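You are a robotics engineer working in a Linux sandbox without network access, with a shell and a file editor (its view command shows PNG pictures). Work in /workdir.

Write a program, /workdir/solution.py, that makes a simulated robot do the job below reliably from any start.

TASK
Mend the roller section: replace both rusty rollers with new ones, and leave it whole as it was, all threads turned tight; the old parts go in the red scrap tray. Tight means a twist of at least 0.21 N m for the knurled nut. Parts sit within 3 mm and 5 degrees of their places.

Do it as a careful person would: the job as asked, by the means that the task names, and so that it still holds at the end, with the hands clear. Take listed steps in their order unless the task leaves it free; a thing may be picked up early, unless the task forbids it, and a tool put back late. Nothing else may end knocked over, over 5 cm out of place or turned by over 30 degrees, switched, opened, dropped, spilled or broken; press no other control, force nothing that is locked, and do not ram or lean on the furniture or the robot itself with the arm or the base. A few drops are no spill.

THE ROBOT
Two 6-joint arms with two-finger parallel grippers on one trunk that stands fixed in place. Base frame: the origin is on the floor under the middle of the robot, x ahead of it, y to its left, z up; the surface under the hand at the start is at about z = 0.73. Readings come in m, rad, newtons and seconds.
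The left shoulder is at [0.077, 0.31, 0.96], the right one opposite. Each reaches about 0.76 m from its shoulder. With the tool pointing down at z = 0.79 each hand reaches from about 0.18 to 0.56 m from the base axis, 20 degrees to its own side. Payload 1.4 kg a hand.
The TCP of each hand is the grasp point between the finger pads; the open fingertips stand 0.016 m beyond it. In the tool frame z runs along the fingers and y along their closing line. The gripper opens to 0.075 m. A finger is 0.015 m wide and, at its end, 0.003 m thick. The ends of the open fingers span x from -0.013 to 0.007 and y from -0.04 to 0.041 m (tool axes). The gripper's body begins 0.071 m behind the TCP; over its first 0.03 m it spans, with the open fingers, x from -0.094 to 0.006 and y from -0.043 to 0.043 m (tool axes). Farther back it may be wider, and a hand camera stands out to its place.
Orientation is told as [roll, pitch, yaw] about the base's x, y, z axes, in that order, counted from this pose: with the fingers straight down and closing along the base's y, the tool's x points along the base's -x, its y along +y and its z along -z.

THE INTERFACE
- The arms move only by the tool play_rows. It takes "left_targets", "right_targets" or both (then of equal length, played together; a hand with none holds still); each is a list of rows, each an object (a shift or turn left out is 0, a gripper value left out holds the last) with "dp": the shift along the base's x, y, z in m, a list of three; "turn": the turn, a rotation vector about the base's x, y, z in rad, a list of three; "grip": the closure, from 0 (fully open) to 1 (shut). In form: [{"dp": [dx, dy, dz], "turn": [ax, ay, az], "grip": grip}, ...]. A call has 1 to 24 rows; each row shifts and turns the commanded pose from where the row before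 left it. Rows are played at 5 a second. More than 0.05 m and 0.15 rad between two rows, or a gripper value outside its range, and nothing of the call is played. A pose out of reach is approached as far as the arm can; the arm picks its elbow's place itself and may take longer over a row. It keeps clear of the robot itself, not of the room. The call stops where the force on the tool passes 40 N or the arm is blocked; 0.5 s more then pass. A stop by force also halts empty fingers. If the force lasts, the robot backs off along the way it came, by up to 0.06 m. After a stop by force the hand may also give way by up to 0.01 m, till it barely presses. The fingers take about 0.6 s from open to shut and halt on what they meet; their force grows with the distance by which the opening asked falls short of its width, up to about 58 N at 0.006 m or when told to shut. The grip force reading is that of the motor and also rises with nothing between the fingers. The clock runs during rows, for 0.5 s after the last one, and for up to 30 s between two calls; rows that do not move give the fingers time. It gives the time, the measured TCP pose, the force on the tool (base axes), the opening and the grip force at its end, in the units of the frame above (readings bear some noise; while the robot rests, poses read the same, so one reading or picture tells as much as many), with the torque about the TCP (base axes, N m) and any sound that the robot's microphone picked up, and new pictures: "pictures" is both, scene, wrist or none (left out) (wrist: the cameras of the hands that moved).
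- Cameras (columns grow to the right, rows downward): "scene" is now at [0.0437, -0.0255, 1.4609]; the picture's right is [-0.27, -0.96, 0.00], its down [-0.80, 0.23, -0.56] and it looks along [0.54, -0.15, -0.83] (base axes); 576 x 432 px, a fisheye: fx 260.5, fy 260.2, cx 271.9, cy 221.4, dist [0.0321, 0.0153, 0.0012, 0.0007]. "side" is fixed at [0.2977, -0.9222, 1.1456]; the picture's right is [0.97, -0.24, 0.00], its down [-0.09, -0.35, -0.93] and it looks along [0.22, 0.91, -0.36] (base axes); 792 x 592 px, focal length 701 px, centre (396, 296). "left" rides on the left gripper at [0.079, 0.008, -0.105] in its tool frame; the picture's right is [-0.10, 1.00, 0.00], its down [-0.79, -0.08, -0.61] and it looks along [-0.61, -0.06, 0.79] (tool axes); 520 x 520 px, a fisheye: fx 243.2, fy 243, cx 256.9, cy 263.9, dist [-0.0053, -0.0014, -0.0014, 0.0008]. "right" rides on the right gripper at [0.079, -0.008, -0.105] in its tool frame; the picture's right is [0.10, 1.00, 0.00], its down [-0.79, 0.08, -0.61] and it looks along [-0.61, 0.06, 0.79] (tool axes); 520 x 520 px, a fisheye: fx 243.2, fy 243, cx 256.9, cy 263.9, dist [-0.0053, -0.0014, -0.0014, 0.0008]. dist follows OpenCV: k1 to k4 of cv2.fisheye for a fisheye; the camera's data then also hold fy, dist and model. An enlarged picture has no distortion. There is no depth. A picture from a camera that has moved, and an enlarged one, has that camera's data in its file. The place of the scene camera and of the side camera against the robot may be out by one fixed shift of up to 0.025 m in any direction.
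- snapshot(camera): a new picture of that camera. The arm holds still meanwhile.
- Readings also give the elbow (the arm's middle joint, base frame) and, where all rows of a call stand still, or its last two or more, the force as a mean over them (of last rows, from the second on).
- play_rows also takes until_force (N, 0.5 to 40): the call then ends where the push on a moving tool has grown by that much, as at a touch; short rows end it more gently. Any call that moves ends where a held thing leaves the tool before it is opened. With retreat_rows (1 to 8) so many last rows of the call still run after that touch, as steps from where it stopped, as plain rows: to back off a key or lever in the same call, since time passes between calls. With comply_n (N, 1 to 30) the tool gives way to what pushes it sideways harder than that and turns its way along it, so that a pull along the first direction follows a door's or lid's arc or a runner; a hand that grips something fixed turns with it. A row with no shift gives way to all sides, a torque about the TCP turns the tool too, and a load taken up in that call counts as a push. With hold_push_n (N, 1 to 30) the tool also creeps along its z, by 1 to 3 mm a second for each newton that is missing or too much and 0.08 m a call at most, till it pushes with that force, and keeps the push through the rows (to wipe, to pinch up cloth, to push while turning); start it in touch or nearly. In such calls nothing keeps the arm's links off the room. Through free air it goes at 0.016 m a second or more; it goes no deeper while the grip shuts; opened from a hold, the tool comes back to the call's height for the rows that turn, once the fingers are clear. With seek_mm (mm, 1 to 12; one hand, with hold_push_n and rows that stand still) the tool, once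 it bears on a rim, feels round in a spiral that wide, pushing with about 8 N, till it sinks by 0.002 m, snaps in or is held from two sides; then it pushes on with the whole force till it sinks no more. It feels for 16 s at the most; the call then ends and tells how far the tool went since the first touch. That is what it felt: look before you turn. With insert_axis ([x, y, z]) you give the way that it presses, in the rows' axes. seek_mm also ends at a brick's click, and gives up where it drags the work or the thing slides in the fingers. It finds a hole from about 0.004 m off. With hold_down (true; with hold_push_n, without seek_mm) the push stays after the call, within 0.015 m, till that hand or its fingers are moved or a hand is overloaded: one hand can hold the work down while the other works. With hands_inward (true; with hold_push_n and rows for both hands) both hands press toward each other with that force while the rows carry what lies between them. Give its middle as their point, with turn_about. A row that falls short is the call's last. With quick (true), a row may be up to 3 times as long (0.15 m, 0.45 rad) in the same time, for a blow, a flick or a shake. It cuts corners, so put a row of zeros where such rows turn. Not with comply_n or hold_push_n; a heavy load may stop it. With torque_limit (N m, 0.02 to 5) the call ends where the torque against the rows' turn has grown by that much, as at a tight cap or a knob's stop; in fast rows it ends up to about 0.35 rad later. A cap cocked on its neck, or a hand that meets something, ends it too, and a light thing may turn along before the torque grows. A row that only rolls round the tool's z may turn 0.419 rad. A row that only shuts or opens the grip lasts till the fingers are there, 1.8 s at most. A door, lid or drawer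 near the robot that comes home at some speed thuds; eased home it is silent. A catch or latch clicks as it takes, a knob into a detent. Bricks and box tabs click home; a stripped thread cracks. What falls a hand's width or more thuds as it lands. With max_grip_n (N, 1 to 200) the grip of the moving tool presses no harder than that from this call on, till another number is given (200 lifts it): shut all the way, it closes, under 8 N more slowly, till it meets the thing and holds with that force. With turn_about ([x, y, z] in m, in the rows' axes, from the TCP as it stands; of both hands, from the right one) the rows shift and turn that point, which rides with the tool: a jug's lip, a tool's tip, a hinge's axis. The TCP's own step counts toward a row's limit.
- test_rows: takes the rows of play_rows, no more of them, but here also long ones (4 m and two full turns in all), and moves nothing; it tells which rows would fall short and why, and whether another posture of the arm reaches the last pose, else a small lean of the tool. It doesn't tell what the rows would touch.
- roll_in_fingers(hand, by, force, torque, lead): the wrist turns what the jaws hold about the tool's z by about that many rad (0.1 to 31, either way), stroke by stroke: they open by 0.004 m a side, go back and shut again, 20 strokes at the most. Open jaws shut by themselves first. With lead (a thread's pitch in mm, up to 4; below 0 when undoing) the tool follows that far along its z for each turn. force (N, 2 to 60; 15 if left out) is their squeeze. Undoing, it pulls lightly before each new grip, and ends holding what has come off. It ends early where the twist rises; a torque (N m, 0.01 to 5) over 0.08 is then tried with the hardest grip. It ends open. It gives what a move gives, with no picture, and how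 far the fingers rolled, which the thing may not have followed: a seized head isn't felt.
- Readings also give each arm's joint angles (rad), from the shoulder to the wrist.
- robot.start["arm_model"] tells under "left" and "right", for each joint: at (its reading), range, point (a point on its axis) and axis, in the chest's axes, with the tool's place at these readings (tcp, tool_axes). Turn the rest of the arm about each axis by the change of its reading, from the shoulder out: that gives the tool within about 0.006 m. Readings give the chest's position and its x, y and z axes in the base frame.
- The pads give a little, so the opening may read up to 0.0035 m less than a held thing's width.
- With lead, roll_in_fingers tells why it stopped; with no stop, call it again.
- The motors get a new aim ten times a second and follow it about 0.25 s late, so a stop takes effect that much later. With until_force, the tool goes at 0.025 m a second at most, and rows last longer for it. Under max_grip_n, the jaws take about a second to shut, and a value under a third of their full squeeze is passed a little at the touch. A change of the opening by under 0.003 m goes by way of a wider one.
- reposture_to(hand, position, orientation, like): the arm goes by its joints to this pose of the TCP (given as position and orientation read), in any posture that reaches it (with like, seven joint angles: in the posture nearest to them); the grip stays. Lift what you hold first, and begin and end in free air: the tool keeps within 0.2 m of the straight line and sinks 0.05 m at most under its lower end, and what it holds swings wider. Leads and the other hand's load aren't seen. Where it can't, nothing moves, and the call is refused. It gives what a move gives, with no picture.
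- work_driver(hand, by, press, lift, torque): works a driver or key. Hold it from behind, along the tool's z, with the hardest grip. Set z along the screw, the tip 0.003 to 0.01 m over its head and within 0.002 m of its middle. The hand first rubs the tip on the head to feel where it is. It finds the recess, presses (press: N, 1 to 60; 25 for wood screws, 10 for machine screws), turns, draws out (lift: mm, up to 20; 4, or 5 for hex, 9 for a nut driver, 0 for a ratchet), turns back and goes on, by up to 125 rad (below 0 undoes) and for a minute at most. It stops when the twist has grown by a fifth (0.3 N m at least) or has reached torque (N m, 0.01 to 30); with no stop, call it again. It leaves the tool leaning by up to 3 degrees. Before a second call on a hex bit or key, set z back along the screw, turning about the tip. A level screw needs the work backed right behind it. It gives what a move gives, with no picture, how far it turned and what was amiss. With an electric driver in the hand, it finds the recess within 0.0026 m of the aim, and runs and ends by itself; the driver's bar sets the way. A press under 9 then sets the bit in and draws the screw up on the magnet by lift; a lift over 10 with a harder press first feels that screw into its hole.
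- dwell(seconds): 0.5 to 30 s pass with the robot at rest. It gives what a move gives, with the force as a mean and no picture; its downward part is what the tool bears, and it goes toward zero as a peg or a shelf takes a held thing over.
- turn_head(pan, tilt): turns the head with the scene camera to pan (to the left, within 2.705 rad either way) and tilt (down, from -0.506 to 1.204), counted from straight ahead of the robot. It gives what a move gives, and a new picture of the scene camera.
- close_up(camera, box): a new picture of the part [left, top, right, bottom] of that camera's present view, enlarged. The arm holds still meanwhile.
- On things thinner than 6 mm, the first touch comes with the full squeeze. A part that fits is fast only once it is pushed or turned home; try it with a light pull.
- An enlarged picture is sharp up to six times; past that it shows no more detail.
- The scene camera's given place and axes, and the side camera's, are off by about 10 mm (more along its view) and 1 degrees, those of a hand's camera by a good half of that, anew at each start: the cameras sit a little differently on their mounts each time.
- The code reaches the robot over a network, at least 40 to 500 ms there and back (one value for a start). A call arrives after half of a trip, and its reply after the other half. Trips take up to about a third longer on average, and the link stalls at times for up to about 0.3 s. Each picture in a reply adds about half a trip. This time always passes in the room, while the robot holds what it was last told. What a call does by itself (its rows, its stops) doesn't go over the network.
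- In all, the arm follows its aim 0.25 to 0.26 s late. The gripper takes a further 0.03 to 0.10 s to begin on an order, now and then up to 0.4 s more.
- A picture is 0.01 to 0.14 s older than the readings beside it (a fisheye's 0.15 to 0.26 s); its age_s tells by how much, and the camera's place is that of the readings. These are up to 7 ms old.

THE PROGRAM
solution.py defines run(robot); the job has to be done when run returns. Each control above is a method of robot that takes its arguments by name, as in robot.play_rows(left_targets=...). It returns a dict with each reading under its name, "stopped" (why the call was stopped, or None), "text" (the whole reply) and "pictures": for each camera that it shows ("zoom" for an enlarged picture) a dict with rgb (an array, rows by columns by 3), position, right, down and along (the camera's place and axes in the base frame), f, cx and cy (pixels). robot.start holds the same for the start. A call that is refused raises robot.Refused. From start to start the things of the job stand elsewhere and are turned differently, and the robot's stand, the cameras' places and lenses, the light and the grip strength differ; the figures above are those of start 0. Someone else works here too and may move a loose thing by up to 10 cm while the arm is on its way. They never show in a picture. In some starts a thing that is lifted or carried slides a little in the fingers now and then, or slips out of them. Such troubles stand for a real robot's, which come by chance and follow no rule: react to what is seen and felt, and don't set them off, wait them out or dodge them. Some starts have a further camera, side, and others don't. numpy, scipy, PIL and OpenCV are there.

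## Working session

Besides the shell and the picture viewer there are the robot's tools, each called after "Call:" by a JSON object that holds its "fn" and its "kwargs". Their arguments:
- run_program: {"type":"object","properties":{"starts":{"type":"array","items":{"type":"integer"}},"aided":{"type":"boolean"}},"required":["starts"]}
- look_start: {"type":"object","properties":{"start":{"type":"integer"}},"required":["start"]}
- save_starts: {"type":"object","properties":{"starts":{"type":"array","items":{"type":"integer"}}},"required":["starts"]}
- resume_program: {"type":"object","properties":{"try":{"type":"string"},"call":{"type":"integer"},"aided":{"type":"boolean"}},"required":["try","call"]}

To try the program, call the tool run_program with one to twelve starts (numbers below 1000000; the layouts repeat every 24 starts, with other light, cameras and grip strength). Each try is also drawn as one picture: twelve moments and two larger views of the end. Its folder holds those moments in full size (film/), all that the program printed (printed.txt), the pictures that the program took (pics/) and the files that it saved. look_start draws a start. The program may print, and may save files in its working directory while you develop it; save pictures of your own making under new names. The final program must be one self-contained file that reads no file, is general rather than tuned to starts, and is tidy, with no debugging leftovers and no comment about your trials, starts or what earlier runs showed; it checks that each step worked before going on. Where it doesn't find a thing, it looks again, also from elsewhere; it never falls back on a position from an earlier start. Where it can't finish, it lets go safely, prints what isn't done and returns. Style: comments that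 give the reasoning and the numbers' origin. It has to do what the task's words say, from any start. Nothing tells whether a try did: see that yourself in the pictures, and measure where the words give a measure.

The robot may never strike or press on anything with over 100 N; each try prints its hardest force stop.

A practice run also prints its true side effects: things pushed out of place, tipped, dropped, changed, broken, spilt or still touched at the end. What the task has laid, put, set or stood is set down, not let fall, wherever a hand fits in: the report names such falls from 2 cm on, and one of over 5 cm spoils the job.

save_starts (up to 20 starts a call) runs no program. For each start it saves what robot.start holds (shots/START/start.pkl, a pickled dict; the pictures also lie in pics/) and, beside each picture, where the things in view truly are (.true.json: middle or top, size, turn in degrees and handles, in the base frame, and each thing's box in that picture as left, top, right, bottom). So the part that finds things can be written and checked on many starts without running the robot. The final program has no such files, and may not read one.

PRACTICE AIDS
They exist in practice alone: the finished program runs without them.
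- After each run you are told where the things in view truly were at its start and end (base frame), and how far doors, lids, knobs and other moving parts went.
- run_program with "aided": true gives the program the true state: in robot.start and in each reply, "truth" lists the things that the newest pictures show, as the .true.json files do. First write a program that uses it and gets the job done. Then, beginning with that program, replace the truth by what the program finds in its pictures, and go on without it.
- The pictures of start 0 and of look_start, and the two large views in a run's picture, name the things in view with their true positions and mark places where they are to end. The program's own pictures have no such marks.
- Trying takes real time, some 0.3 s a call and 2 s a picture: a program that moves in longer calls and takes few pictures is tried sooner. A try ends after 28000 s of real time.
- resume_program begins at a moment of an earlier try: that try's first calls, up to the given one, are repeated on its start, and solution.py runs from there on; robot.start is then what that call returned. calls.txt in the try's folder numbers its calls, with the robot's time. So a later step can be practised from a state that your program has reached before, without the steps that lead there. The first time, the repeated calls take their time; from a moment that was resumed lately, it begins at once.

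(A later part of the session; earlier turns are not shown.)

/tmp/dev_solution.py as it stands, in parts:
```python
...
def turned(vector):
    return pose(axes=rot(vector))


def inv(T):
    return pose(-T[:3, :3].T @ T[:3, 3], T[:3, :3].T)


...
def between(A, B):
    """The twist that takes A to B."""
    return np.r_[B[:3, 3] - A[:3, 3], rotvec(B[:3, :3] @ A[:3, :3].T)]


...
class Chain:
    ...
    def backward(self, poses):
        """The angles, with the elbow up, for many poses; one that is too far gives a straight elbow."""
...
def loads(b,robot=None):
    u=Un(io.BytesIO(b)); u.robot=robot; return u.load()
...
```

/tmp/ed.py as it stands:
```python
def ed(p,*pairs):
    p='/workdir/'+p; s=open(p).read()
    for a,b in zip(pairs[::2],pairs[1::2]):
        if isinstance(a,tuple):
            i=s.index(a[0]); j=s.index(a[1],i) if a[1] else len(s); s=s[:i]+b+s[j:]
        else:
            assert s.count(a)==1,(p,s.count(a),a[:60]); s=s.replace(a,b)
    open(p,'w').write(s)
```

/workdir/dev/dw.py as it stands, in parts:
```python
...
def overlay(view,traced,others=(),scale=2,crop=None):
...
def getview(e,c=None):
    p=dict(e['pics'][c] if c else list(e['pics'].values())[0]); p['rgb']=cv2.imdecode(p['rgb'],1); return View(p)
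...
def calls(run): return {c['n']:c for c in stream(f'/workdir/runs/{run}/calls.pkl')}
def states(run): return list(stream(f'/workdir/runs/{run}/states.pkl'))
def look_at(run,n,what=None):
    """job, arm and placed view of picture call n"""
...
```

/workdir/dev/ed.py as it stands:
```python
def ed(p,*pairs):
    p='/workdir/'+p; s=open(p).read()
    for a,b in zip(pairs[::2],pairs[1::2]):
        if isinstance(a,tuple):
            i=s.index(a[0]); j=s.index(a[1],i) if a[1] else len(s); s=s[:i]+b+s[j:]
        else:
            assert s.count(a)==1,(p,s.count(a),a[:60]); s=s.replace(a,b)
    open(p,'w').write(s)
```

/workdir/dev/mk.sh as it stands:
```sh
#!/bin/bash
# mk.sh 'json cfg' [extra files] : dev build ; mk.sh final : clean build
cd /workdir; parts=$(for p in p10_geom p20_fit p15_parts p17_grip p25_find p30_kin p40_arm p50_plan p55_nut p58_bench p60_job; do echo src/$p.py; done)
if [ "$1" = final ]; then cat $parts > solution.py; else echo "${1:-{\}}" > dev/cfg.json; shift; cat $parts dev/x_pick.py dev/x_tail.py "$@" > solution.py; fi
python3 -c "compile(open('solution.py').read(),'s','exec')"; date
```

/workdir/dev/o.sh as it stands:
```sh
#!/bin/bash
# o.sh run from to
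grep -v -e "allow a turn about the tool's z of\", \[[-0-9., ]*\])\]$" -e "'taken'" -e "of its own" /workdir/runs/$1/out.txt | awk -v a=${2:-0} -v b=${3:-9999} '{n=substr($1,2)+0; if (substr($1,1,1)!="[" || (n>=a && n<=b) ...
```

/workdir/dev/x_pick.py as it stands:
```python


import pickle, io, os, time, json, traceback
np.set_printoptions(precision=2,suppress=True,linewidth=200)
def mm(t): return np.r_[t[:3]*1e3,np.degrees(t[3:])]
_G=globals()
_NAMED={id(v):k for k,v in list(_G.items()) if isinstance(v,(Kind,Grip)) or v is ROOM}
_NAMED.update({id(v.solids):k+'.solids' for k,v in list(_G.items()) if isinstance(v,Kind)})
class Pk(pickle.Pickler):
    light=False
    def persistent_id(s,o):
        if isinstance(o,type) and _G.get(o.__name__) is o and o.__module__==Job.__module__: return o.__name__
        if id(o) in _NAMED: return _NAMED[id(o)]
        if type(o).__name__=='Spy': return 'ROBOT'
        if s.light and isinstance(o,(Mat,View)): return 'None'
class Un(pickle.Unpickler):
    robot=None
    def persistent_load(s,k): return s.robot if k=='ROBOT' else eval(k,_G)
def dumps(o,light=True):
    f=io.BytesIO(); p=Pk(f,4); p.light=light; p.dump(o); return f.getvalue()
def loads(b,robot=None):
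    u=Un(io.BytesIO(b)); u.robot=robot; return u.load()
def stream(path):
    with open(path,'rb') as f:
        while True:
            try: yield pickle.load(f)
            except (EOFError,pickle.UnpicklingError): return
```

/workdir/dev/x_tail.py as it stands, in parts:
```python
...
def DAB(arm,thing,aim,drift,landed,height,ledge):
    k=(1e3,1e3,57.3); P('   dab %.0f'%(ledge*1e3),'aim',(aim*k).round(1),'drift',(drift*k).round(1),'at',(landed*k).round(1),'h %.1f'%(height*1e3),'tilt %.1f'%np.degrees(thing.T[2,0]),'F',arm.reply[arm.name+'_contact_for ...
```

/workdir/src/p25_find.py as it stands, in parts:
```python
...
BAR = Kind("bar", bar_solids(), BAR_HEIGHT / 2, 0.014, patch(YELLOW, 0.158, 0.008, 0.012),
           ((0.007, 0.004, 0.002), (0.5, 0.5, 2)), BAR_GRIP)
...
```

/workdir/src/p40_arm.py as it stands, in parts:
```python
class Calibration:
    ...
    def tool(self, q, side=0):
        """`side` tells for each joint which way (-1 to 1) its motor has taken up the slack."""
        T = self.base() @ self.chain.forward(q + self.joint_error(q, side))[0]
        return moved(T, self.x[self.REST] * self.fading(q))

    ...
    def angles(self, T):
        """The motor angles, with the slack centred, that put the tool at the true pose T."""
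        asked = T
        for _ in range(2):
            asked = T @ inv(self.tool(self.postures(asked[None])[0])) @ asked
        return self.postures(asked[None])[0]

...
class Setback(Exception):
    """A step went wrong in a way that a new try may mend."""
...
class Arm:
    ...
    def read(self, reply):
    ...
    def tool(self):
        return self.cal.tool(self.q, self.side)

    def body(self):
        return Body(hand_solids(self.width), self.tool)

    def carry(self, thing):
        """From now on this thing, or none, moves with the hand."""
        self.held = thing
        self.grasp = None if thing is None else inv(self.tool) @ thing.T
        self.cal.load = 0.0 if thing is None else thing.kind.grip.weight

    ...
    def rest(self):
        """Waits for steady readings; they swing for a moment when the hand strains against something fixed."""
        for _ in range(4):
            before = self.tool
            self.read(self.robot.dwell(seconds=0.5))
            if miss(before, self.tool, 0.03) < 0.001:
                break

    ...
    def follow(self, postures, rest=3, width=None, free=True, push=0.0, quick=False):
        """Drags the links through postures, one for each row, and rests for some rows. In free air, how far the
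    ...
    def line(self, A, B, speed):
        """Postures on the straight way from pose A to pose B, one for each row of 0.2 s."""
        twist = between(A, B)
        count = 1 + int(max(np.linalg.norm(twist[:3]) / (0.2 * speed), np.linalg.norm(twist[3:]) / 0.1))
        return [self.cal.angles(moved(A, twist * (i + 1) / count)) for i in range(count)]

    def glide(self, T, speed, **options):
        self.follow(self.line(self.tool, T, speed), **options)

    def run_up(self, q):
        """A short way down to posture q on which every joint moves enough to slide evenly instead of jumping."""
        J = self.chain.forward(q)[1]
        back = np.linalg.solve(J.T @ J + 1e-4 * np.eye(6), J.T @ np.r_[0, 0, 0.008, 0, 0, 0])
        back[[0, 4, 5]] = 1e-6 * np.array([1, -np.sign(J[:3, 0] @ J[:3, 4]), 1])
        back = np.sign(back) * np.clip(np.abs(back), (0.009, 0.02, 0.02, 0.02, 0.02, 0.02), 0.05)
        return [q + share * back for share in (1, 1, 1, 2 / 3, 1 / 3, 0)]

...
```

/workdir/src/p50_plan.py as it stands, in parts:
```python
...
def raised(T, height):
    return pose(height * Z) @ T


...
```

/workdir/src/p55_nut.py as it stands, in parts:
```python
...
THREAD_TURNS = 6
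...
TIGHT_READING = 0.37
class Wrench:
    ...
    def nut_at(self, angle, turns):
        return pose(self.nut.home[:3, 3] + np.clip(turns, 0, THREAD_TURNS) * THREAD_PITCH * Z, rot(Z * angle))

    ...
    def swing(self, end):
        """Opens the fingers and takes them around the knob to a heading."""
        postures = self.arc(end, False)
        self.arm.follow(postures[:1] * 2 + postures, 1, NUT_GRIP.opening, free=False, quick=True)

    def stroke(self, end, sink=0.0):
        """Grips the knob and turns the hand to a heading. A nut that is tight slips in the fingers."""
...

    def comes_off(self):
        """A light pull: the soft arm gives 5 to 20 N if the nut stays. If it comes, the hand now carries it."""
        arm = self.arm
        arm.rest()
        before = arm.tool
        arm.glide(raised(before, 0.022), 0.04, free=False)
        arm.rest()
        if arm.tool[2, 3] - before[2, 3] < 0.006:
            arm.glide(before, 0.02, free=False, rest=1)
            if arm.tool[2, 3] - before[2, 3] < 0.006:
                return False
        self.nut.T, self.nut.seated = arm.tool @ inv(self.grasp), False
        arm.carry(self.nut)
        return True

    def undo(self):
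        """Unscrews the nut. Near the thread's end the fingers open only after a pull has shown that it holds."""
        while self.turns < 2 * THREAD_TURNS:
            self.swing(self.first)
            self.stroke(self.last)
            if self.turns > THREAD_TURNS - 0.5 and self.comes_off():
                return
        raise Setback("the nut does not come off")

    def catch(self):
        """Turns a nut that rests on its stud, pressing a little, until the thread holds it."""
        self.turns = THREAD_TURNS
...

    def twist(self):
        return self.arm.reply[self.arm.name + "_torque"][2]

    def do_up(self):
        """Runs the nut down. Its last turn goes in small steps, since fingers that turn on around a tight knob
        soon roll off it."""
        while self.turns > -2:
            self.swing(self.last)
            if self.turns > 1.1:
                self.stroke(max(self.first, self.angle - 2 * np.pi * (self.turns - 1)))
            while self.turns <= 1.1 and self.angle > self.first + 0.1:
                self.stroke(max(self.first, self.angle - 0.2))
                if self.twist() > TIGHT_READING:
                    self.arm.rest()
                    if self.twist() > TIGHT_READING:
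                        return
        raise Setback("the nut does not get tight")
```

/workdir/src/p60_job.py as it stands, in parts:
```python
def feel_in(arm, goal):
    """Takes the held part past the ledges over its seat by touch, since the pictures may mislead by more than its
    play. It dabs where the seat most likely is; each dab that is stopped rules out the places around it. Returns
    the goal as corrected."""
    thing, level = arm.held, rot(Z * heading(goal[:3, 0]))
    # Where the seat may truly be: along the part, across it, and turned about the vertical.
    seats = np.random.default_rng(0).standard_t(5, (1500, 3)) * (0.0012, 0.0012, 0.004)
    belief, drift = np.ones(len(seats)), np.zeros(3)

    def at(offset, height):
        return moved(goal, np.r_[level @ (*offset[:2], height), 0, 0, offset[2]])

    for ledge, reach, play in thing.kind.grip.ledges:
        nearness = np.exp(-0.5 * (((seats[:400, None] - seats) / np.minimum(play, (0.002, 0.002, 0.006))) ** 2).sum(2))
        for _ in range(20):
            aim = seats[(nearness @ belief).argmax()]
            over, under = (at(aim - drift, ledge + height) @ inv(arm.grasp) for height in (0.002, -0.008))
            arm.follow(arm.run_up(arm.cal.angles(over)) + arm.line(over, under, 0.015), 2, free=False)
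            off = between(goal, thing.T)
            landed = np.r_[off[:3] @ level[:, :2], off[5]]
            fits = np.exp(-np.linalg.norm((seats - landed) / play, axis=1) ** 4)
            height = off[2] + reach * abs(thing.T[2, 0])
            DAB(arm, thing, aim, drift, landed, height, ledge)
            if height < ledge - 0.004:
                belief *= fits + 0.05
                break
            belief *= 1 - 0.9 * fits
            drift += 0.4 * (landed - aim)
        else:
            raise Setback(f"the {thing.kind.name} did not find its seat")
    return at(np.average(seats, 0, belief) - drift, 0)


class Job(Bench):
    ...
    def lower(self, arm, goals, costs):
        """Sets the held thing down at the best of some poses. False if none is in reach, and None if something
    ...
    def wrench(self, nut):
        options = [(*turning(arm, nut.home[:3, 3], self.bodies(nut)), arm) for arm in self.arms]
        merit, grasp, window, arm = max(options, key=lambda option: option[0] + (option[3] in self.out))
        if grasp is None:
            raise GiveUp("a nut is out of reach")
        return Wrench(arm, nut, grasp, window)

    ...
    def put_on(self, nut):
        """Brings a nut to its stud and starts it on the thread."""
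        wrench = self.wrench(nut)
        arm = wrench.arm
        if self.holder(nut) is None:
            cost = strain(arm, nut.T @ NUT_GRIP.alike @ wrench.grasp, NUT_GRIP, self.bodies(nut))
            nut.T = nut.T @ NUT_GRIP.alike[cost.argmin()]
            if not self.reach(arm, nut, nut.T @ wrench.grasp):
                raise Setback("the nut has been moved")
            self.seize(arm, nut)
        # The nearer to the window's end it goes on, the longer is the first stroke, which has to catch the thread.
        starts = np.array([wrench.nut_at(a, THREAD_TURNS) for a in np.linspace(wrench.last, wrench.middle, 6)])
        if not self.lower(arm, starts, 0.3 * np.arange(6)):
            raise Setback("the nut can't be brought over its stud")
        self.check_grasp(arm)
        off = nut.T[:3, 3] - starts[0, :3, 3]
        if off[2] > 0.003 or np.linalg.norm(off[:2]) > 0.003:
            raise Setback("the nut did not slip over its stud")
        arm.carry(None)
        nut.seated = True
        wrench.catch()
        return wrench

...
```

```bash
cd /workdir; dev/o.sh 020_start4 24 999| grep -v -e '^ ' -e '  look' | sed -e 's/G 5[0-9.]* //' -e 's/drift/d/' -e 's/tilt(true).*//' | cut -c1-140 | awk '!/stroke/ || NR%3==0' | head -95
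```

```text
[26 88]  turn[r lean42 win95]
[28 94]   locate nut 88 [93.   0.1 82.2 -0.  -0. ] moved [-0.   0.1  0.2 -0.   0.  -0. ] err [-0.   0.1  4.2] yaw 0.0 
[30 100]  reach True [ 0.   0.2  1.3 -0.  -0.1  0. ]
[37 133]   stroke 0.79 w 28.9 Tz -0.12 F [-6.2, 0.9, 0.6] at [1.4 0.5 1.6]
[44 168]   stroke 1.58 w 27.7 Tz -0.09 F [-3.4, 0.4, -0.2] at [1.5 0.7 2.5]
[51 202]   stroke 2.37 w 27.8 Tz -0.12 F [-6.6, 0.5, 1.6] at [2.6 1.7 3.9]
[59 238]   stroke 3.16 w 28.9 Tz -0.07 F [-4.9, 0.1, -1.4] at [1.1 0.4 3.1]
[66 272]   stroke 3.95 w 27.7 Tz -0.09 F [-6.5, 1.1, -0.4] at [1.5 0.4 4.3]
[72 305]   stroke 4.73 w 27.4 Tz -0.09 F [-7.6, -0.2, -0.2] at [2.2 1.9 9.7]
[78 338]   stroke 5.52 w 29.0 Tz -0.06 F [-6.2, 1.1, -0.8] at [1.8 0.8 6.1]
[82 344]   pull False 2.1 mm -10 N; 0.4 mm -0 N;
[89 363]   pull False 4.6 mm -5 N; 0.5 mm 1 N;
[96 381]   pull True 20.2 mm 0 N;
[97 381]   grasp nut 100 w 28.8 [ 88.6  -0.6 101.9  61.3  -0.9] slid [-1.5 -0.1 -0.9 -0.   0.2  0. ] err [-1.4  0.4  3.9] yaw 0.0 
[99 387]   grasp nut 100 w 28.8 [ 32.3   2.7 119.4  13.8  -0.1] slid [ 0.1  0.  -0.2 -0.   0.1  0. ] err [-0.7  0.7  3.4] yaw 0.0 
[101 393]   grasp nut 100 w 28.8 [ 92.3  -2.2 100.7  51.4  -0.3] slid [ 0.2 -0.  -0.2 -0.   0.1  0. ] err [-1.7 -1.2  3.7] yaw 0.0 
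[102 397]    dab 4 aim [ 0.2  0.  -0. ] d [0. 0. 0.] at [ 0.8 -1.9 -0.2] h 4.5 tilt 0.6 F [-0.6, -0.8, 1.7]
[103 401]    dab 4 aim [ 0.2  0.  -0. ] d [ 0.2 -0.8 -0.1] at [ 1.4 -1.7  0.1] h 4.2 tilt 0.5 F [-0.9, -0.1, 1.9]
[104 404]    dab 4 aim [ 0.   0.3 -0. ] d [ 0.7 -1.5 -0. ] at [ 2.1 -0.3 -0. ] h 4.2 tilt 0.8 F [0.9, -1.0, 3.5]
[105 408]    dab 4 aim [ 0.   0.3 -0. ] d [ 1.6 -1.7 -0. ] at [ 1.1 -0.4  0. ] h 4.3 tilt 1.0 F [1.7, -0.3, 2.6]
[106 412]    dab 4 aim [-0.6 -0.  -0. ] d [ 2. -2.  0.] at [-1.8  1.2 -0.3] h -0.2 tilt 0.5 F [2.6, 0.3, 4.3]
[109 415]  lower True [90.3 -0.6 88.8 51.6  0.3] F [3.4, 0.2, 3.1]
[110 415]   grasp nut 98 w 28.8 [90.9 -1.1 90.  51.5  0.3] slid [ 0.1 -0.1 -0.1 -0.   0.1  0. ] err [-2.1 -1.1  4. ] yaw 0.0 
[110 415] map around [90.9 -1.1 89.5 51.5  0. ]
[111 420]    map [ 2.7 -2.1] [7.9 0.2 5. ] [2.6, -0.2, 5.2]
[112 423]    map [ 2.7 -1.1] [ 5.7 -0.6  4.6] [-0.6, 0.1, 2.4]
[113 427]    map [-0.5  2. ] [3.5 3.3 4.9] [-1.2, -0.7, 4.1]
[114 430]    map [-0.5  0.3] [ 0.3 -0.1  0.3] [2.5, 0.3, 6.2]
[116 435]    map [-2.8  1.5] [ 0.2 -0.1  0.6] [-2.0, 0.5, 2.7]
[118 441]    map [ 0.2 -1. ] [ 3.7 -0.4  4.9] [0.5, 0.2, 2.8]
[119 444]    map [ 1.7 -1.2] [ 5.6 -0.8  4.7] [-0.9, 1.0, 3.5]
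[120 448]    map [-0.3 -2.2] [ 1.  -0.2  0.4] [-2.7, 0.0, 1.7]
[122 453]    map [-0.6 -1.8] [ 1.6 -2.5  4.9] [0.6, -1.2, 3.6]
[123 456]    map [-1.4  1.5] [1.  0.9 4.4] [0.5, -1.5, 5.4]
[126 464]   grasp nut 95 w 29.0 [ 33.4 -43.3 117.9  13.8  -0.2] slid [ 0.4 -0.1  0.2 -0.  -0.   0. ] err [-0.6 -0.3  2.9] yaw 0.0 
[128 469]   grasp nut 98 w 28.9 [ 94.   -0.3 106.9  51.6  -0.2] slid [ 0.1  0.   0.  -0.   0.1  0. ] err [-2.  -1.3  3.9] yaw 0.0 
[129 473]    dab 4 aim [ 0.2  0.  -0. ] d [0. 0. 0.] at [ 2.4 -1.8 -0. ] h 4.6 tilt 0.9 F [-3.6, -0.4, 3.3]
[130 477]    dab 4 aim [ 0.2  0.  -0. ] d [ 0.9 -0.7  0. ] at [ 2.1 -1.4  0.1] h 4.4 tilt 1.1 F [-1.7, -0.2, 3.5]
[131 480]    dab 4 aim [-0.2 -0.2  0. ] d [ 1.7 -1.3  0. ] at [2.2 0.  0.2] h 4.7 tilt 1.2 F [0.0, 0.7, 3.8]
[132 484]    dab 4 aim [-0.2 -0.2  0. ] d [ 2.6 -1.2  0.1] at [-1.1 -0.9 -0.1] h 4.4 tilt 0.9 F [0.1, 0.9, 3.3]
[133 487]    dab 4 aim [ 0.   0.3 -0. ] d [ 2.2 -1.4  0.1] at [-2.9  0.4 -0.1] h 3.7 tilt 0.4 F [-3.1, -0.6, 4.1]
[134 491]    dab 4 aim [0.3 0.3 0. ] d [ 1.  -1.4  0. ] at [ 0.9 -1.  -0.1] h 4.4 tilt 0.9 F [1.3, -0.1, 4.0]
[135 494]    dab 4 aim [ 0.1  0.7 -0. ] d [ 1.3 -1.9  0. ] at [ 1.3 -0.1 -0.1] h 4.5 tilt 1.0 F [-2.0, -0.1, 2.6]
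[136 498]    dab 4 aim [-0.2  0.7 -0. ] d [ 1.8 -2.2 -0. ] at [0.7 0.4 0.2] h 4.3 tilt 1.0 F [1.3, -0.4, 4.0]
[137 501]    dab 4 aim [-0.8  0.6 -0.1] d [ 2.2 -2.3  0.1] at [-0.4  0.1 -0. ] h 4.2 tilt 0.8 F [-1.8, 0.3, 3.4]
[138 505]    dab 4 aim [-0.4  1.4 -0. ] d [ 2.3 -2.5  0.1] at [-0.8  1.3 -0.1] h 4.4 tilt 0.7 F [0.4, 0.1, 3.0]
[139 509]    dab 4 aim [-0.5 -1.7 -0. ] d [ 2.2 -2.5  0.1] at [ 0.4 -1.7  0.2] h 4.2 tilt 1.1 F [-1.0, -0.7, 2.4]
[140 512]    dab 4 aim [0.9 1.7 0.1] d [ 2.5 -2.5  0.1] at [1.2 1.3 0. ] h 4.4 tilt 0.9 F [0.0, -0.2, 2.8]
[141 516]    dab 4 aim [-1.3 -0.5  0.1] d [ 2.6 -2.6  0.1] at [-3.1  0.5  0.2] h 3.9 tilt 0.5 F [0.7, -0.5, 5.2]
[142 519]    dab 4 aim [-1.3 -0.5  0.1] d [ 1.9 -2.3  0.2] at [-3.9  0.8 -0.1] h -0.3 tilt 0.1 F [0.8, -0.9, 5.1]
[145 523]  lower True [89.7 -2.4 89.2 51.6 -0.1] F [-2.8, -3.2, 5.4]
[146 523]   grasp nut 100 w 27.9 [90.2 -2.4 90.2 51.5 -0. ] slid [-0.8  0.1 -0.2 -0.   0.   0. ] err [-2.8 -2.4  4.2] yaw 0.0 
[149 531]   grasp nut 100 w 28.0 [ 31.9  -2.4 118.9  13.9   0. ] slid [ 0.   0.   0.  -0.  -0.1  0. ] err [-2.1  0.6  3.9] yaw 0.0 
[151 536]   grasp nut 100 w 28.0 [ 92.6  -0.  107.   42.2   0.1] slid [-0.   0.   0.  -0.  -0.1  0. ] err [-3.4 -2.   4. ] yaw 0.0 
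[152 541]    dab 4 aim [ 0.2  0.  -0. ] d [0. 0. 0.] at [ 3.6 -1.8  0. ] h 5.2 tilt 0.9 F [0.0, 0.2, 3.3]
[153 544]    dab 4 aim [ 0.2  0.  -0. ] d [ 1.4 -0.7  0. ] at [ 2.1 -0.9  0.2] h 5.3 tilt 0.8 F [0.1, -0.2, 2.6]
[154 548]    dab 4 aim [-0.2 -0.2  0. ] d [ 2.1 -1.1  0.1] at [ 1.  -1.6  0. ] h 5.1 tilt 0.8 F [-0.1, 0.4, 3.4]
[155 552]    dab 4 aim [ 0.   0.3 -0. ] d [ 2.6 -1.6  0.1] at [ 1.5  0.3 -0. ] h 4.9 tilt 0.8 F [-0.3, 0.7, 1.2]
[156 556]    dab 4 aim [-0.6 -0.  -0. ] d [ 3.2 -1.6  0.1] at [0.1 0.1 0.2] h 4.7 tilt 1.2 F [-0.5, 0.2, 4.6]
[157 559]    dab 4 aim [-0.8 -0.5 -0. ] d [ 3.5 -1.5  0.2] at [-0.9 -1.3 -0.1] h 4.7 tilt 0.9 F [0.2, -0.3, 2.5]
[158 563]    dab 4 aim [-1.   0.6 -0.1] d [ 3.5 -1.9  0.2] at [-1.1  0.1 -0.2] h 4.9 tilt 0.9 F [-2.1, 0.3, 3.0]
[159 566]    dab 4 aim [-0.1  1.8 -0. ] d [ 3.4 -2.   0.2] at [ 0.   1.6 -0.2] h 4.8 tilt 0.8 F [-1.6, 0.6, 3.4]
[160 570]    dab 4 aim [-1.2  0.4 -0. ] d [ 3.5 -2.1  0.1] at [-1.2  0.5  0.1] h 4.6 tilt 1.0 F [-0.5, -0.6, 4.0]
[161 574]    dab 4 aim [1.3 1.3 0. ] d [ 3.5 -2.1  0.2] at [1.3 1.7 0.1] h 4.7 tilt 0.8 F [1.8, 0.4, 3.0]
[162 577]    dab 4 aim [-0.5 -1.7 -0. ] d [ 3.5 -1.9  0.2] at [ 0.3 -2.3  0. ] h 4.9 tilt 1.2 F [0.4, 0.4, 3.3]
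[163 581]    dab 4 aim [-1.9 -0.9 -0. ] d [ 3.8 -2.1  0.2] at [-1.6 -0.7 -0. ] h 4.5 tilt 1.2 F [1.0, 0.2, 3.8]
[164 584]    dab 4 aim [ 0.3 -0.7  0. ] d [ 4.  -2.   0.2] at [-0.2 -0.3  0. ] h 4.8 tilt 1.0 F [-2.1, -0.2, 3.0]
[165 588]    dab 4 aim [-2.6  0.4 -0.1] d [ 3.8 -1.9  0.2] at [-5.4  1.  -0.3] h 4.1 tilt 0.3 F [-1.8, -0.3, 2.2]
[166 591]    dab 4 aim [-2.6  0.4 -0.1] d [ 2.7 -1.6  0.1] at [-1.9  0.1 -0.1] h 4.7 tilt 0.9 F [-1.4, 0.4, 4.1]
[167 595]    dab 4 aim [-1.3  1.8  0.1] d [ 2.9 -1.8  0.2] at [0.7 1.7 0.1] h 4.7 tilt 1.4 F [1.4, -0.7, 3.9]
[168 598]    dab 4 aim [-1.3  1.8  0.1] d [ 3.7 -1.8  0.2] at [-1.2  1.8  0.2] h 4.6 tilt 1.0 F [1.2, 0.6, 4.0]
[169 602]    dab 4 aim [-3.2 -0.6  0. ] d [ 3.7 -1.8  0.2] at [-6.1  0.4 -0.1] h 0.3 tilt 0.3 F [-1.0, 1.1, 2.0]
[172 606]  lower True [87.9 -4.  89.3 41.8 -0.1] F [-3.5, -1.1, 7.5]
[173 606]   grasp nut 100 w 26.8 [88.2 -3.3 90.7 41.8  0.1] slid [-1.1  0.1 -0.2  0.  -0.1 -0. ] err [-4.8 -3.3  4.7] yaw 0.0 
[176 614]   grasp nut 100 w 26.8 [ 32.6  94.8 116.3  13.7  -0.2] slid [-0.1 -0.   0.2  0.  -0.3 -0. ] err [-5.4 -0.2  4.3] yaw 0.0 
[178 619]   grasp nut 100 w 26.8 [ 92.8   0.1 105.8  32.8   0. ] slid [-0.1  0.   0.1  0.  -0.2 -0. ] err [-5.2 -2.9  4.8] yaw 0.0 
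[179 623]    dab 4 aim [ 0.2  0.  -0. ] d [0. 0. 0.] at [ 4.1 -2.4  0.1] h 5.5 tilt 1.2 F [-0.6, -0.2, 2.8]
[180 627]    dab 4 aim [ 0.2  0.  -0. ] d [ 1.6 -1.   0. ] at [ 3.4 -0.5  0.2] h 5.3 tilt 1.4 F [0.1, 0.2, 4.2]
[181 631]    dab 4 aim [ 0.2  0.  -0. ] d [ 2.9 -1.2  0.1] at [ 1.  -0.9 -0.1] h 5.4 tilt 1.1 F [0.0, -0.2, 3.4]
[182 634]    dab 4 aim [-0.6 -0.  -0. ] d [ 3.2 -1.5  0.1] at [ 0.4  0.7 -0.1] h 5.4 tilt 1.2 F [0.3, -0.2, 3.0]
[183 638]    dab 4 aim [-0.8 -0.5 -0. ] d [ 3.6 -1.2  0.1] at [-0.7 -1.4  0.1] h 5.6 tilt 1.0 F [-0.1, 0.2, 2.8]
[184 642]    dab 4 aim [-0.7  0.1 -0. ] d [ 3.6 -1.6  0.1] at [1.1 0.9 0.1] h 5.4 tilt 1.5 F [-0.8, -0.1, 2.6]
[185 646]    dab 4 aim [-1.1  0.3 -0. ] d [ 4.3 -1.3  0.1] at [-4.5  0.6 -0.1] h 4.9 tilt 0.4 F [-2.0, -0.9, 2.9]
[186 649]    dab 4 aim [-1.1  0.3 -0. ] d [ 3.  -1.2  0.1] at [-0.2  0.1 -0. ] h 5.3 tilt 1.2 F [-0.3, -0.3, 2.9]
[187 653]    dab 4 aim [-1.2  0.4 -0. ] d [ 3.4 -1.3  0.1] at [-0.4 -0.2 -0. ] h 5.3 tilt 1.2 F [0.1, 0.5, 4.2]
[188 656]    dab 4 aim [-1.2  0.4 -0. ] d [ 3.7 -1.5  0.1] at [-1.6  0.5  0.1] h 5.3 tilt 1.0 F [-0.6, -0.2, 2.4]
[189 660]    dab 4 aim [-0.1  1.8 -0. ] d [ 3.6 -1.5  0.1] at [ 0.9  1.3 -0.1] h 5.3 tilt 1.2 F [0.1, -0.1, 3.0]
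[190 664]    dab 4 aim [-0.1  1.8 -0. ] d [ 4.  -1.7  0.1] at [ 1.1  1.4 -0.1] h 5.3 tilt 1.3 F [0.6, 0.8, 3.4]
[191 667]    dab 4 aim [ 1.  -1.7 -0.1] d [ 4.4 -1.9  0. ] at [ 1.3 -1.8  0. ] h 5.5 tilt 1.1 F [0.4, 0.7, 2.4]
[192 671]    dab 4 aim [-0.8  1.4  0.1] d [ 4.5 -1.9  0.1] at [-0.   1.3 -0. ] h 5.4 tilt 1.4 F [-0.9, 0.5, 3.1]
[193 674]    dab 4 aim [-1.9 -0.9 -0. ] d [ 4.8 -1.9  0. ] at [-5.4  0.1  0.1] h 0.8 tilt 0.4 F [-1.5, 0.5, 3.0]
[194 678]    dab 4 aim [-1.9 -0.9 -0. ] d [ 3.4 -1.5  0.1] at [-5.4  0.3 -0.2] h 0.9 tilt -0.1 F [-1.9, 0.4, 4.4]
[195 681]    dab 4 aim [-1.9 -0.9 -0. ] d [ 2. -1.  0.] at [-5.5  0.2 -0. ] h 0.9 tilt -0.6 F [-2.1, 0.9, 5.1]
[196 685]    dab 4 aim [-1.9 -0.9 -0. ] d [ 0.6 -0.6 -0. ] at [-5.5  0.3  0.1] h 1.0 tilt -0.9 F [-1.7, -0.2, 4.6]
[197 688]    dab 4 aim [-1.9 -0.9 -0. ] d [-0.8 -0.1  0. ] at [-5.3  0.4  0.1] h 1.1 tilt -1.1 F [-2.7, 0.2, 4.0]
```

```bash
cd /workdir; dev/o.sh 020_start0 50 999| grep -v -e '^ ' -e '  look' | sed -e 's/G 5[0-9.]* //' -e 's/drift/d/' -e 's/tilt(true).*//' | cut -c1-140 | head -30
```

```text
[51 207]   stroke 3.36 w 28.3 Tz -0.1 F [-3.3, 0.4, -0.5] at [2.6 0.7 4.7]
[53 218]   stroke 3.66 w 28.1 Tz -0.09 F [-6.6, 0.1, -1.1] at [3.  1.4 5.3]
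[55 229]   stroke 3.97 w 28.6 Tz -0.08 F [-5.5, -0.4, 0.4] at [3.2 1.3 5.1]
[57 240]   stroke 4.28 w 26.9 Tz -0.05 F [-4.9, 0.4, -0.2] at [2.3 0.3 4.8]
[59 250]   stroke 4.58 w 28.8 Tz -0.05 F [-3.0, -0.6, 0.0] at [2.5 0.9 7.3]
[61 261]   stroke 4.89 w 27.0 Tz -0.05 F [0.2, 0.6, -0.1] at [2.1 0.9 6.5]
[63 272]   stroke 5.19 w 28.7 Tz -0.11 F [-0.8, 0.4, 0.0] at [2.3 0.9 7. ]
[65 283]   stroke 5.50 w 26.8 Tz -0.08 F [-5.3, -0.7, 0.5] at [ 2.4 -0.2  7.2]
[67 294]   stroke 5.80 w 28.7 Tz -0.08 F [-3.2, -0.4, 0.3] at [3.  1.  7.9]
[71 300]   pull True 1.5 mm -4 N; 19.9 mm 3 N;
[72 300]   grasp nut 96 w 28.7 [110.1   5.3 110.3  76.2   2.2] slid [ 0.1  0.1 -0.3 -0.   0.   0. ] err [17.1  5.3 24.3] yaw 0.0 
[73 304]    ! stopped in row 15 (right hand): the force on the tool passed its limit at 40 N (the readings are from after the stop); the com
[73 304] SETBACK stopped in row 15 (right hand): the force on the tool passed its limit at 40 N (the readin
[73 304] Traceback (most recent call last):
<run_path>.Setback: stopped in row 15 (right hand): the force on the tool passed its limit at 40 N (the readings are from after the stop); t
```

```bash
cd /workdir; cat dev/dw.py; dev/o.sh 020_start4 26 180 | grep -e '  look' | cut -c1-80; python3 /tmp/c.py 020_start0 right 66 71
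```

```text
# development helpers (not part of the solution)
import sys, pickle, json, glob, os, time
for _f in ['p10_geom','p20_fit','p15_parts','p17_grip','p25_find','p30_kin','p40_arm','p50_plan','p55_nut','p58_bench','p60_job']:
    _f='/workdir/src/%s.py'%_f
    if os.path.exists(_f): exec(compile(open(_f).read(),_f,'exec'))
np.set_printoptions(precision=2,suppress=True,linewidth=170)
def load(path):
    d=json.load(open(path+'.json')); d['rgb']=cv2.imread(path+'.png')[:,:,::-1]; return d
def overlay(view,traced,others=(),scale=2,crop=None):
    im=cv2.resize(view.rgb[:,:,::-1].astype(np.uint8),None,fx=scale,fy=scale,interpolation=cv2.INTER_CUBIC)
    o=Outline(view,traced,others,np.zeros(3))
    if len(o):
      f,w,_=match(view,o,2)
      for p,ff,ww in zip(o.pixels,f,w):
        q=(p+0.5)*scale-0.5
        cv2.circle(im,(int(q[0]*16),int(q[1]*16)),14,(0,255,0) if ww>0.25 and abs(ff)<1 else (255,0,255),-1,cv2.LINE_AA,4)
    if crop: im=im[crop[1]*scale:crop[3]*scale,crop[0]*scale:crop[2]*scale]
    return im
def mm(t): return np.r_[t[:3]*1e3,np.degrees(t[3:])]
def grid(ims,n):
    h=max(i.shape[0] for i in ims); w=max(i.shape[1] for i in ims)
    ims=[cv2.copyMakeBorder(i,0,h-i.shape[0],0,w-i.shape[1],0) for i in ims]
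    while len(ims)%n: ims.append(np.zeros_like(ims[0]))
    return np.vstack([np.hstack(ims[i:i+n]) for i in range(0,len(ims),n)])
def oldlog(run): return pickle.load(open(f'/workdir/runs/{run}/log.pkl','rb'))
def getview(e,c=None):
    p=dict(e['pics'][c] if c else list(e['pics'].values())[0]); p['rgb']=cv2.imdecode(p['rgb'],1); return View(p)
def gettool(r,h): return pose(r[h+'_position'],Rotation.from_euler('xyz',r[h+'_orientation']).as_matrix()@DOWN)
def whole(F):
    B=[Body(frame_solids(),F)]
    for u in (-RAIL_U,RAIL_U):
        B+= [Body(bar_solids(),F@pose((u,0,0.059),rot(Z*np.pi/2))),Body(nut_solids(),F@pose((u,0,0.082)))]
    for i,v in enumerate(SLOT_V): B.append(Body(roller_solids(i%2==1),F@pose((0,v,AXLE_Z))))
    return B
def bgr(v): return v.rgb[:,:,::-1].astype(np.uint8).copy()
def truth_of(k):
    tt={}
    for f in glob.glob(f'/workdir/shots/{k%24}/pics/*.true.json'):
        d=json.load(open(f))
        for t in d if isinstance(d,list) else d['things']: tt[t['name'],tuple(t.get('centre',t.get('top',())))]=t
    return list(tt.values())
def true_world(tt):
    g=lambda n:[t for t in tt if t['name']==n]
    b=g('guide bar'); c=np.mean([t['centre'] for t in b],0); F=pose((c[0],c[1],0.73),rot(Z*np.radians(b[0]['yaw']+90)))
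    P=lambda t,z=None:pose((*t.get('centre',t.get('top'))[:2],t['centre'][2] if z is None else z),rot(Z*np.radians(t['yaw']+90)))
    w=dict(F=F,spares=[P(t) for t in g('steel roller') if t['centre'][2]<0.77],tray=P(g('red scrap tray')[0],0.73),cradle=P(g('roller cradle')[0],0.73))
    w['leaflet']=P(g('leaflet')[0],0.73)@pose((-0.0965,0,0)) if g('leaflet') else None
    return w
exec(open('/workdir/dev/x_pick.py').read())
def calls(run): return {c['n']:c for c in stream(f'/workdir/runs/{run}/calls.pkl')}
def states(run): return list(stream(f'/workdir/runs/{run}/states.pkl'))
def look_at(run,n,what=None):
    """job, arm and placed view of picture call n"""
    C=calls(run); st=[s for s in states(run) if (s['n']==n-1 and s['what']=='look' if what is None else s['n']==n and s['what']==what)][0]
    job=loads(st['job']); arm=[a for a in job.arms if a.name==st['arm']][0]; v=getview(C[n])
    if what is None:
        arm.look=lambda: (arm.note(v.T@inv(arm.cal.mount),arm.q),arm.place(v),v)[2]
        job.look(arm)
    else: arm.place(v)
    return job,arm,v
[26 88]   look r placed 0.97 [-1.6  0.3 -0.4  0.1  0.1  0.2]
[28 94]   look r placed 0.89 [-0.5 -0.3 -0.3 -0.   0.1 -0. ]
[97 381]   look r placed 0.87 [-3.7 -0.9 -1.8  0.1  0.1 -0. ]
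[99 387]   look r placed 0.87 [-0.9 -0.3 -0.7 -0.   0.1 -0. ]
[101 393]   look r placed 0.98 [ 0.6 -0.1  0.6 -0.1 -0.1 -0.1]
[110 415]   look r placed 0.91 [ 0.7 -0.2  1.1 -0.  -0.1 -0.1]
[126 464]   look r placed 0.82 [-0.7 -0.  -0.5  0.   0.1 -0. ]
[128 469]   look r placed 0.95 [ 0.6  0.1  0.4 -0.1 -0.1 -0. ]
[146 523]   look r placed 0.91 [ 0.3 -0.4  0.4  0.1 -0.1 -0.1]
[149 531]   look r placed 0.86 [-0.6  0.1 -0.1  0.1  0.   0. ]
[151 536]   look r placed 0.97 [ 0.2 -0.1  0.5 -0.  -0.   0. ]
[173 606]   look r placed 0.94 [-0.1  0.1  0.5  0.1  0.  -0.1]
[176 614]   look r placed 0.90 [-0.1 -1.6 -1.3 -0.2  0.1  0.1]
[178 619]   look r placed 0.97 [-0.2  0.1  0.4  0.  -0.  -0. ]
66 24 q [463, 1194, 614, 1046, 2061, 984] aim-q [ 8.3 23.4 -6.7  4.3 22.7 14.5] last [25, 182, -372, 288, 91, 260]
67 24 q [259, 1219, 566, 1065, 1018, -964] aim-q [ -8.4   6.3  22.4  -0.1 -15.8 -12.7] last [-13, 130, -265, 165, -39, -128]
68 dwell dq [-0.2 -0.7  1.6 -1.  -0.9 -0.1]
69 7 q [264, 1325, 344, 1203, 1027, -977] aim-q [ -3.5 -51.2  60.6  -8.   -8.5  16. ] last [0, 26, -122, 83, 0, 0]
70 dwell dq [-0.3 -0.3  1.1 -0.1 -0.7  0.9]
71 6 q [261, 1196, 551, 1025, 1015, -956] aim-q [ -0.4   2.1  30.   26.6 -12.1  10.1] last [-1, -91, 192, -106, -21, 25]
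```

```bash
cd /workdir; sed -i 's/^        arm.look=lambda: (arm.note(v.T@inv(arm.cal.mount),arm.q),arm.place(v),v)\[2\]/        arm.look=lambda: (arm.place(v),v)[1]/' dev/dw.py; cat > /tmp/a.py <<'EOF'
exec(open('/workdir/dev/dw.py').read())
run='020_start0'; C=calls(run); st=[s for s in states(run) if s['n']<60][-1]; job=loads(st['job']); arm=job.arms[0]
for n in range(66,74):
    c=C[n]; r=c['r']
    if c['name']=='snapshot':
        T=getview(c).T@inv(arm.cal.mount); print(n,'snap',(T[:3,3]*1e3).round(1),(arm.chain.backward(T[None])[0]*1e3).round(0),[ (k,v) for k,v in c['pics']['right'].items() if k in('age_s',)],list(r))
    else: print(n,c['name'],r['time'],np.array(r['right_position'])*1e3,r['right_orientation'],r['right_joint angles'],r['right_contact_force'],r['right_torque'],r['right_grip_width'],[(k,v) for k,v in r.items() if 'mean' in k])
print(C[71]['r']['text'][:900])
EOF
python3 /tmp/a.py
```

```text
66 play_rows 288.1 [583.1 -90.3 822.8] [-0.017, -0.562, -0.588] [0.464, 1.194, 0.0, 0.614, 1.045, 2.061, 0.984] [-6.8, -4.3, -0.3] [0.06, -0.01, 0.07] 0.0519 []
67 play_rows 293.5 [ 589.9 -101.1  825.4] [0.063, -0.615, 1.286] [0.258, 1.218, 0.0, 0.567, 1.065, 1.018, -0.965] [-3.2, -0.4, 0.3] [-0.05, 0.14, -0.08] 0.0287 []
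68 dwell 294.6 [ 589.8 -101.1  825.4] [0.063, -0.616, 1.286] [0.258, 1.218, 0.0, 0.567, 1.065, 1.018, -0.965] [-3.3, 0.3, 0.2] [-0.12, 0.17, -0.05] 0.0287 [('left_mean force', [-0.17, 0.23, -0.06]), ('right_mean force', [-3.88, 0.51, -0.1])]
69 play_rows 296.6 [ 590.8 -100.   826.9] [0.07, -0.597, 1.295] [0.264, 1.325, 0.0, 0.344, 1.203, 1.028, -0.976] [-1.4, 0.3, -3.8] [0.08, -0.12, 0.02] 0.0287 [('left_mean force', [0.44, -0.15, -0.05]), ('right_mean force', [-2.5, 0.37, -6.63])]
70 dwell 297.8 [ 590.7 -100.1  826.8] [0.072, -0.597, 1.293] [0.264, 1.325, 0.0, 0.346, 1.203, 1.028, -0.977] [-0.6, 0.2, -4.6] [0.08, 0.04, 0.04] 0.0287 [('left_mean force', [0.04, 0.36, 0.23]), ('right_mean force', [-1.47, 0.3, -4.57])]
71 play_rows 299.6 [603.9 -95.8 844.9] [-0.014, -0.656, 1.328] [0.26, 1.196, 0.0, 0.552, 1.026, 1.014, -0.956] [1.0, 0.1, 2.8] [-0.08, 0.23, 0.04] 0.0287 []
72 snap [602.2 -97.5 841.4] [ 259. 1190.  575. 1016. 1018. -958.] [('age_s', 0.184)] ['stopped', 'text', 'taken', 'truth']
73 play_rows 303.9 [580.  -95.8 820.1] [0.0, -0.709, 0.324] [0.382, 0.803, 0.0, 1.468, 0.162, 1.609, 0.044] [0.8, 0.1, -1.8] [-0.05, 0.08, -0.05] 0.0267 []
time: 299.6
left_position: [0.1462, 0.6119, 0.9995]
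left_orientation: [-0.014, -0.248, 1.318]
left_contact_force: [-0.1, 0.0, 0.1]
left_torque: [-0.03, 0.02, 0.04]
left_grip_width: 0.0747
left_gripper_force: 0.0
left_joint angles: [-1.309, 0.136, 0.0, 1.588, 1.169, 1.559, 0.009]
left_elbow: [0.073, 0.3542, 1.2214]
right_position: [0.6039, -0.0958, 0.8449]
right_orientation: [-0.014, -0.656, 1.328]
right_contact_force: [1.0, 0.1, 2.8]
right_torque: [-0.08, 0.23, 0.04]
right_grip_width: 0.0287
right_gripper_force: 58.0
right_joint angles: [0.26, 1.196, 0.0, 0.552, 1.026, 1.014, -0.956]
right_elbow: [0.3178, -0.2323, 1.0568]
right joints allow a turn about the tool's z of: [0.175, -1.047]
chest position: [-0.0001, -0.0001, 0.96]
chest axes: [[1.0, 0.0, 0.0], [0.0, 1.0, 0.0], [0.0, 0.0, 1.0]]
head pan, tilt: [0.098, 1.002]
```

```bash
cd /workdir; dev/o.sh 020_start0 71 72 | head -5; cat > /tmp/a.py <<'EOF'
exec(open('/workdir/dev/dw.py').read())
ims=[]
for run,n in (('020_start0',72),('020_start4',173)):
    job,arm,v=look_at(run,n,'grasp')
    ex=[job.frame]+[t for t in job.things if t.seated and t.kind is BAR]
    ims.append(overlay(v,ex+[arm.held],[arm.body()]+[t for t in job.things if t.seated and t.kind is not BAR],2,(0,130,520,430)))
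cv2.imwrite('/tmp/o.png',np.vstack(ims))
EOF
python3 /tmp/a.py
```

```text
[71 300]   pull True 1.5 mm -4 N; 19.9 mm 3 N;
[72 300]   look r unplaced 0.21 [0. 0. 0. 0. 0. 0.]
[72 300]   grasp nut 96 w 28.7 [110.1   5.3 110.3  76.2   2.2] slid [ 0.1  0.1 -0.3 -0.   0.   0. ] err [17.1  5.3 24.3] yaw 0.0 tilt(true) 0.0
  File "solution.py", line 2136, in run
    if 'extra' in _G: extra(job)
```

View /tmp/o.png

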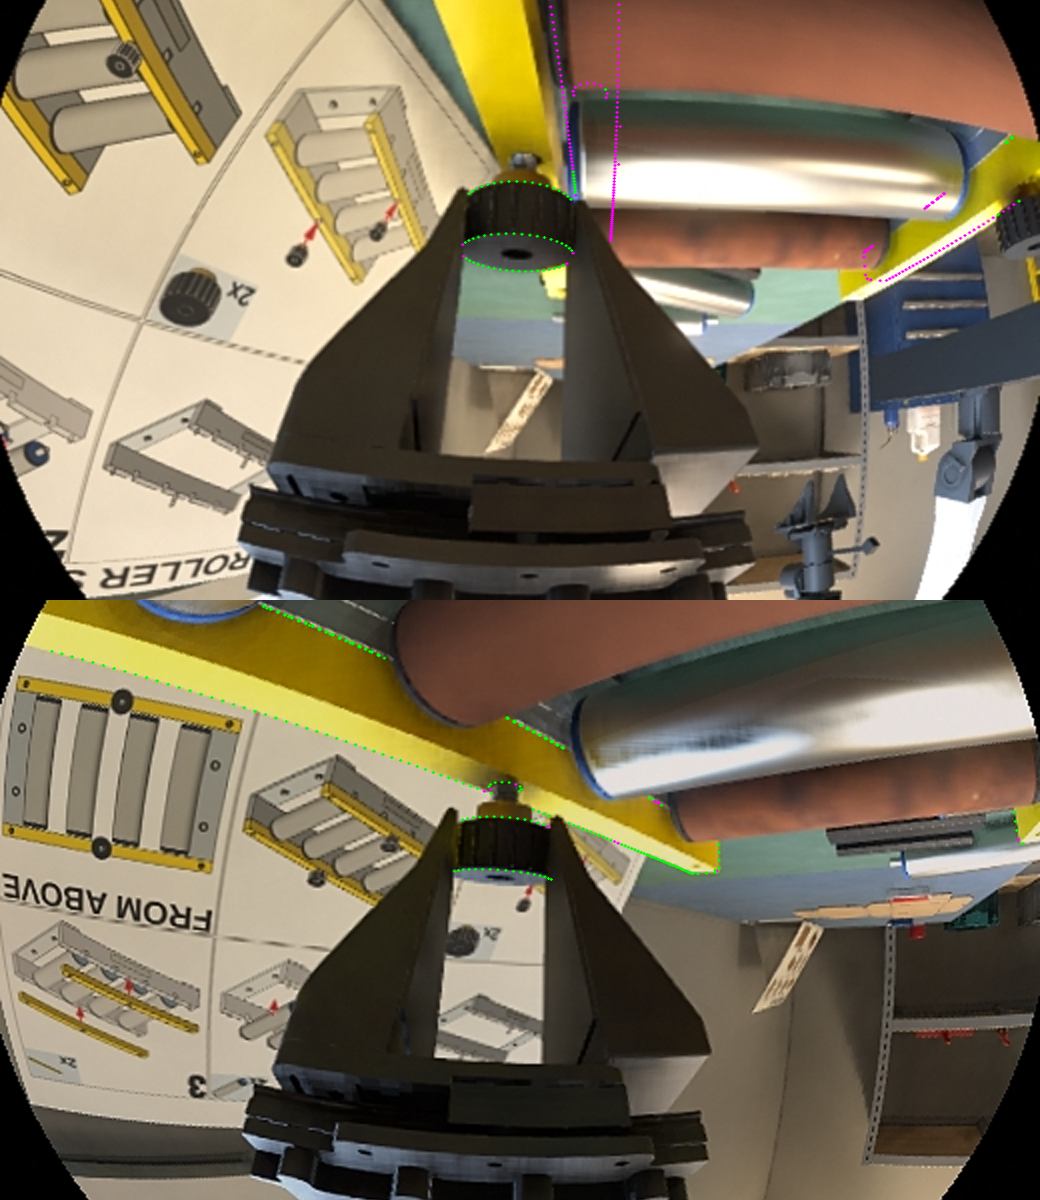

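```bash
cd /workdir; cat > /tmp/p3.py <<'EOF'
exec(open('/workdir/dev/ed.py').read())
ed('src/p55_nut.py',
('    def comes_off','    def twist'),'''    def comes_off(self):
        """A light pull: the soft arm gives 5 to 25 N if the nut stays. If it comes, the hand now carries it."""
        arm = self.arm
        arm.rest()
        before = arm.tool
        for T in (raised(before, 0.022), before):
            arm.glide(T, 0.04, free=False, rest=1)
            arm.rest()
            if arm.tool[2, 3] - before[2, 3] > 0.006:
                self.nut.T, self.nut.seated = arm.tool @ inv(self.grasp), False
                arm.carry(self.nut)
                return True
        return False

    def undo(self):
        """Unscrews the nut. Near the thread's end the fingers open only after a pull has shown that it holds, and
        the strokes end in the middle of the window, where the arm is the least outstretched."""
        loose = THREAD_TURNS - 0.5
        while self.turns < 2 * THREAD_TURNS:
            self.swing(self.first)
            self.stroke(self.last if self.turns + (self.last - self.first) / (2 * np.pi) < loose else self.middle)
            if self.turns > loose and self.comes_off():
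                return
        raise Setback("the nut does not come off")

''',
('    def do_up',None),'''    def do_up(self):
        """Runs the nut down, pressing a little at first so that it catches the thread. Its last turn goes in small
        steps, since fingers that turn on around a tight knob soon roll off it."""
        while self.turns > -2:
            if self.turns > 1.1:
                self.stroke(max(self.first, self.angle - 2 * np.pi * (self.turns - 1)),
                            sink=0.004 * (self.turns > THREAD_TURNS - 1.2))
            while self.turns <= 1.1 and self.angle > self.first + 0.1:
                self.stroke(max(self.first, self.angle - 0.2))
                if self.twist() > TIGHT_READING:
                    self.arm.rest()
                    if self.twist() > TIGHT_READING:
                        return
            self.swing(self.last)
        raise Setback("the nut does not get tight")
''')
ed('src/p60_job.py',
('    # Where the seat may truly be','    belief, drift'),'''    # Where the seat may truly be: along the part, which is the way that the camera looks, across it, and turned.
    seats = np.random.default_rng(0).standard_t(5, (1500, 3)) * (0.002, 0.0009, 0.004)
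''',
('        for _ in range(20):','        else:\n            raise Setback(f"the {thing.kind.name} did not find'),'''        top = ledge
        for count in range(30):
            aim = seats[(nearness @ belief).argmax()]
            over, under = (at(aim - drift, ledge + height) @ inv(arm.grasp) for height in (0.002, -0.007))
            arm.follow(arm.run_up(arm.cal.angles(over)) + arm.line(over, under, 0.015), 1, free=False)
            arm.rest()
            off = between(goal, thing.T)
            landed, height = np.r_[off[:3] @ level[:, :2], off[5]], off[2] + reach * abs(thing.T[2, 0])
            fits = np.exp(-np.linalg.norm((seats - landed) / play, axis=1) ** 4)
            DAB(arm, thing, aim, drift, landed, height, ledge)
            if height < top - 0.003:
                belief *= fits + 0.05
                break
            # A dab that is stopped also tells the ledge's height better than a picture, and where the arm drifts.
            belief *= 1 - 0.95 * fits
            top = np.clip(height, top, ledge + 0.003)
            drift += (landed - aim) / min(count + 1.4, 3)
''',
('        # The nearer to the window','            raise Setback("the nut can\'t be brought'),'''        starts = np.array([wrench.nut_at(a, THREAD_TURNS) for a in np.linspace(wrench.middle, wrench.last, 4)])
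        if not self.lower(arm, starts, 0.1 * np.arange(4)):
''',
'''        if off[2] > 0.003 or np.linalg.norm(off[:2]) > 0.003:''','''        if off[2] > 0.003 or abs(off @ arm.tool[:3, 1]) > 0.003:''',
'''        nut.seated = True
        wrench.catch()
''','''        nut.seated, wrench.turns = True, THREAD_TURNS
''')
EOF
python3 /tmp/p3.py; dev/mk.sh '{}'
```

```text
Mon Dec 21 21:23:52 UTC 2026
```

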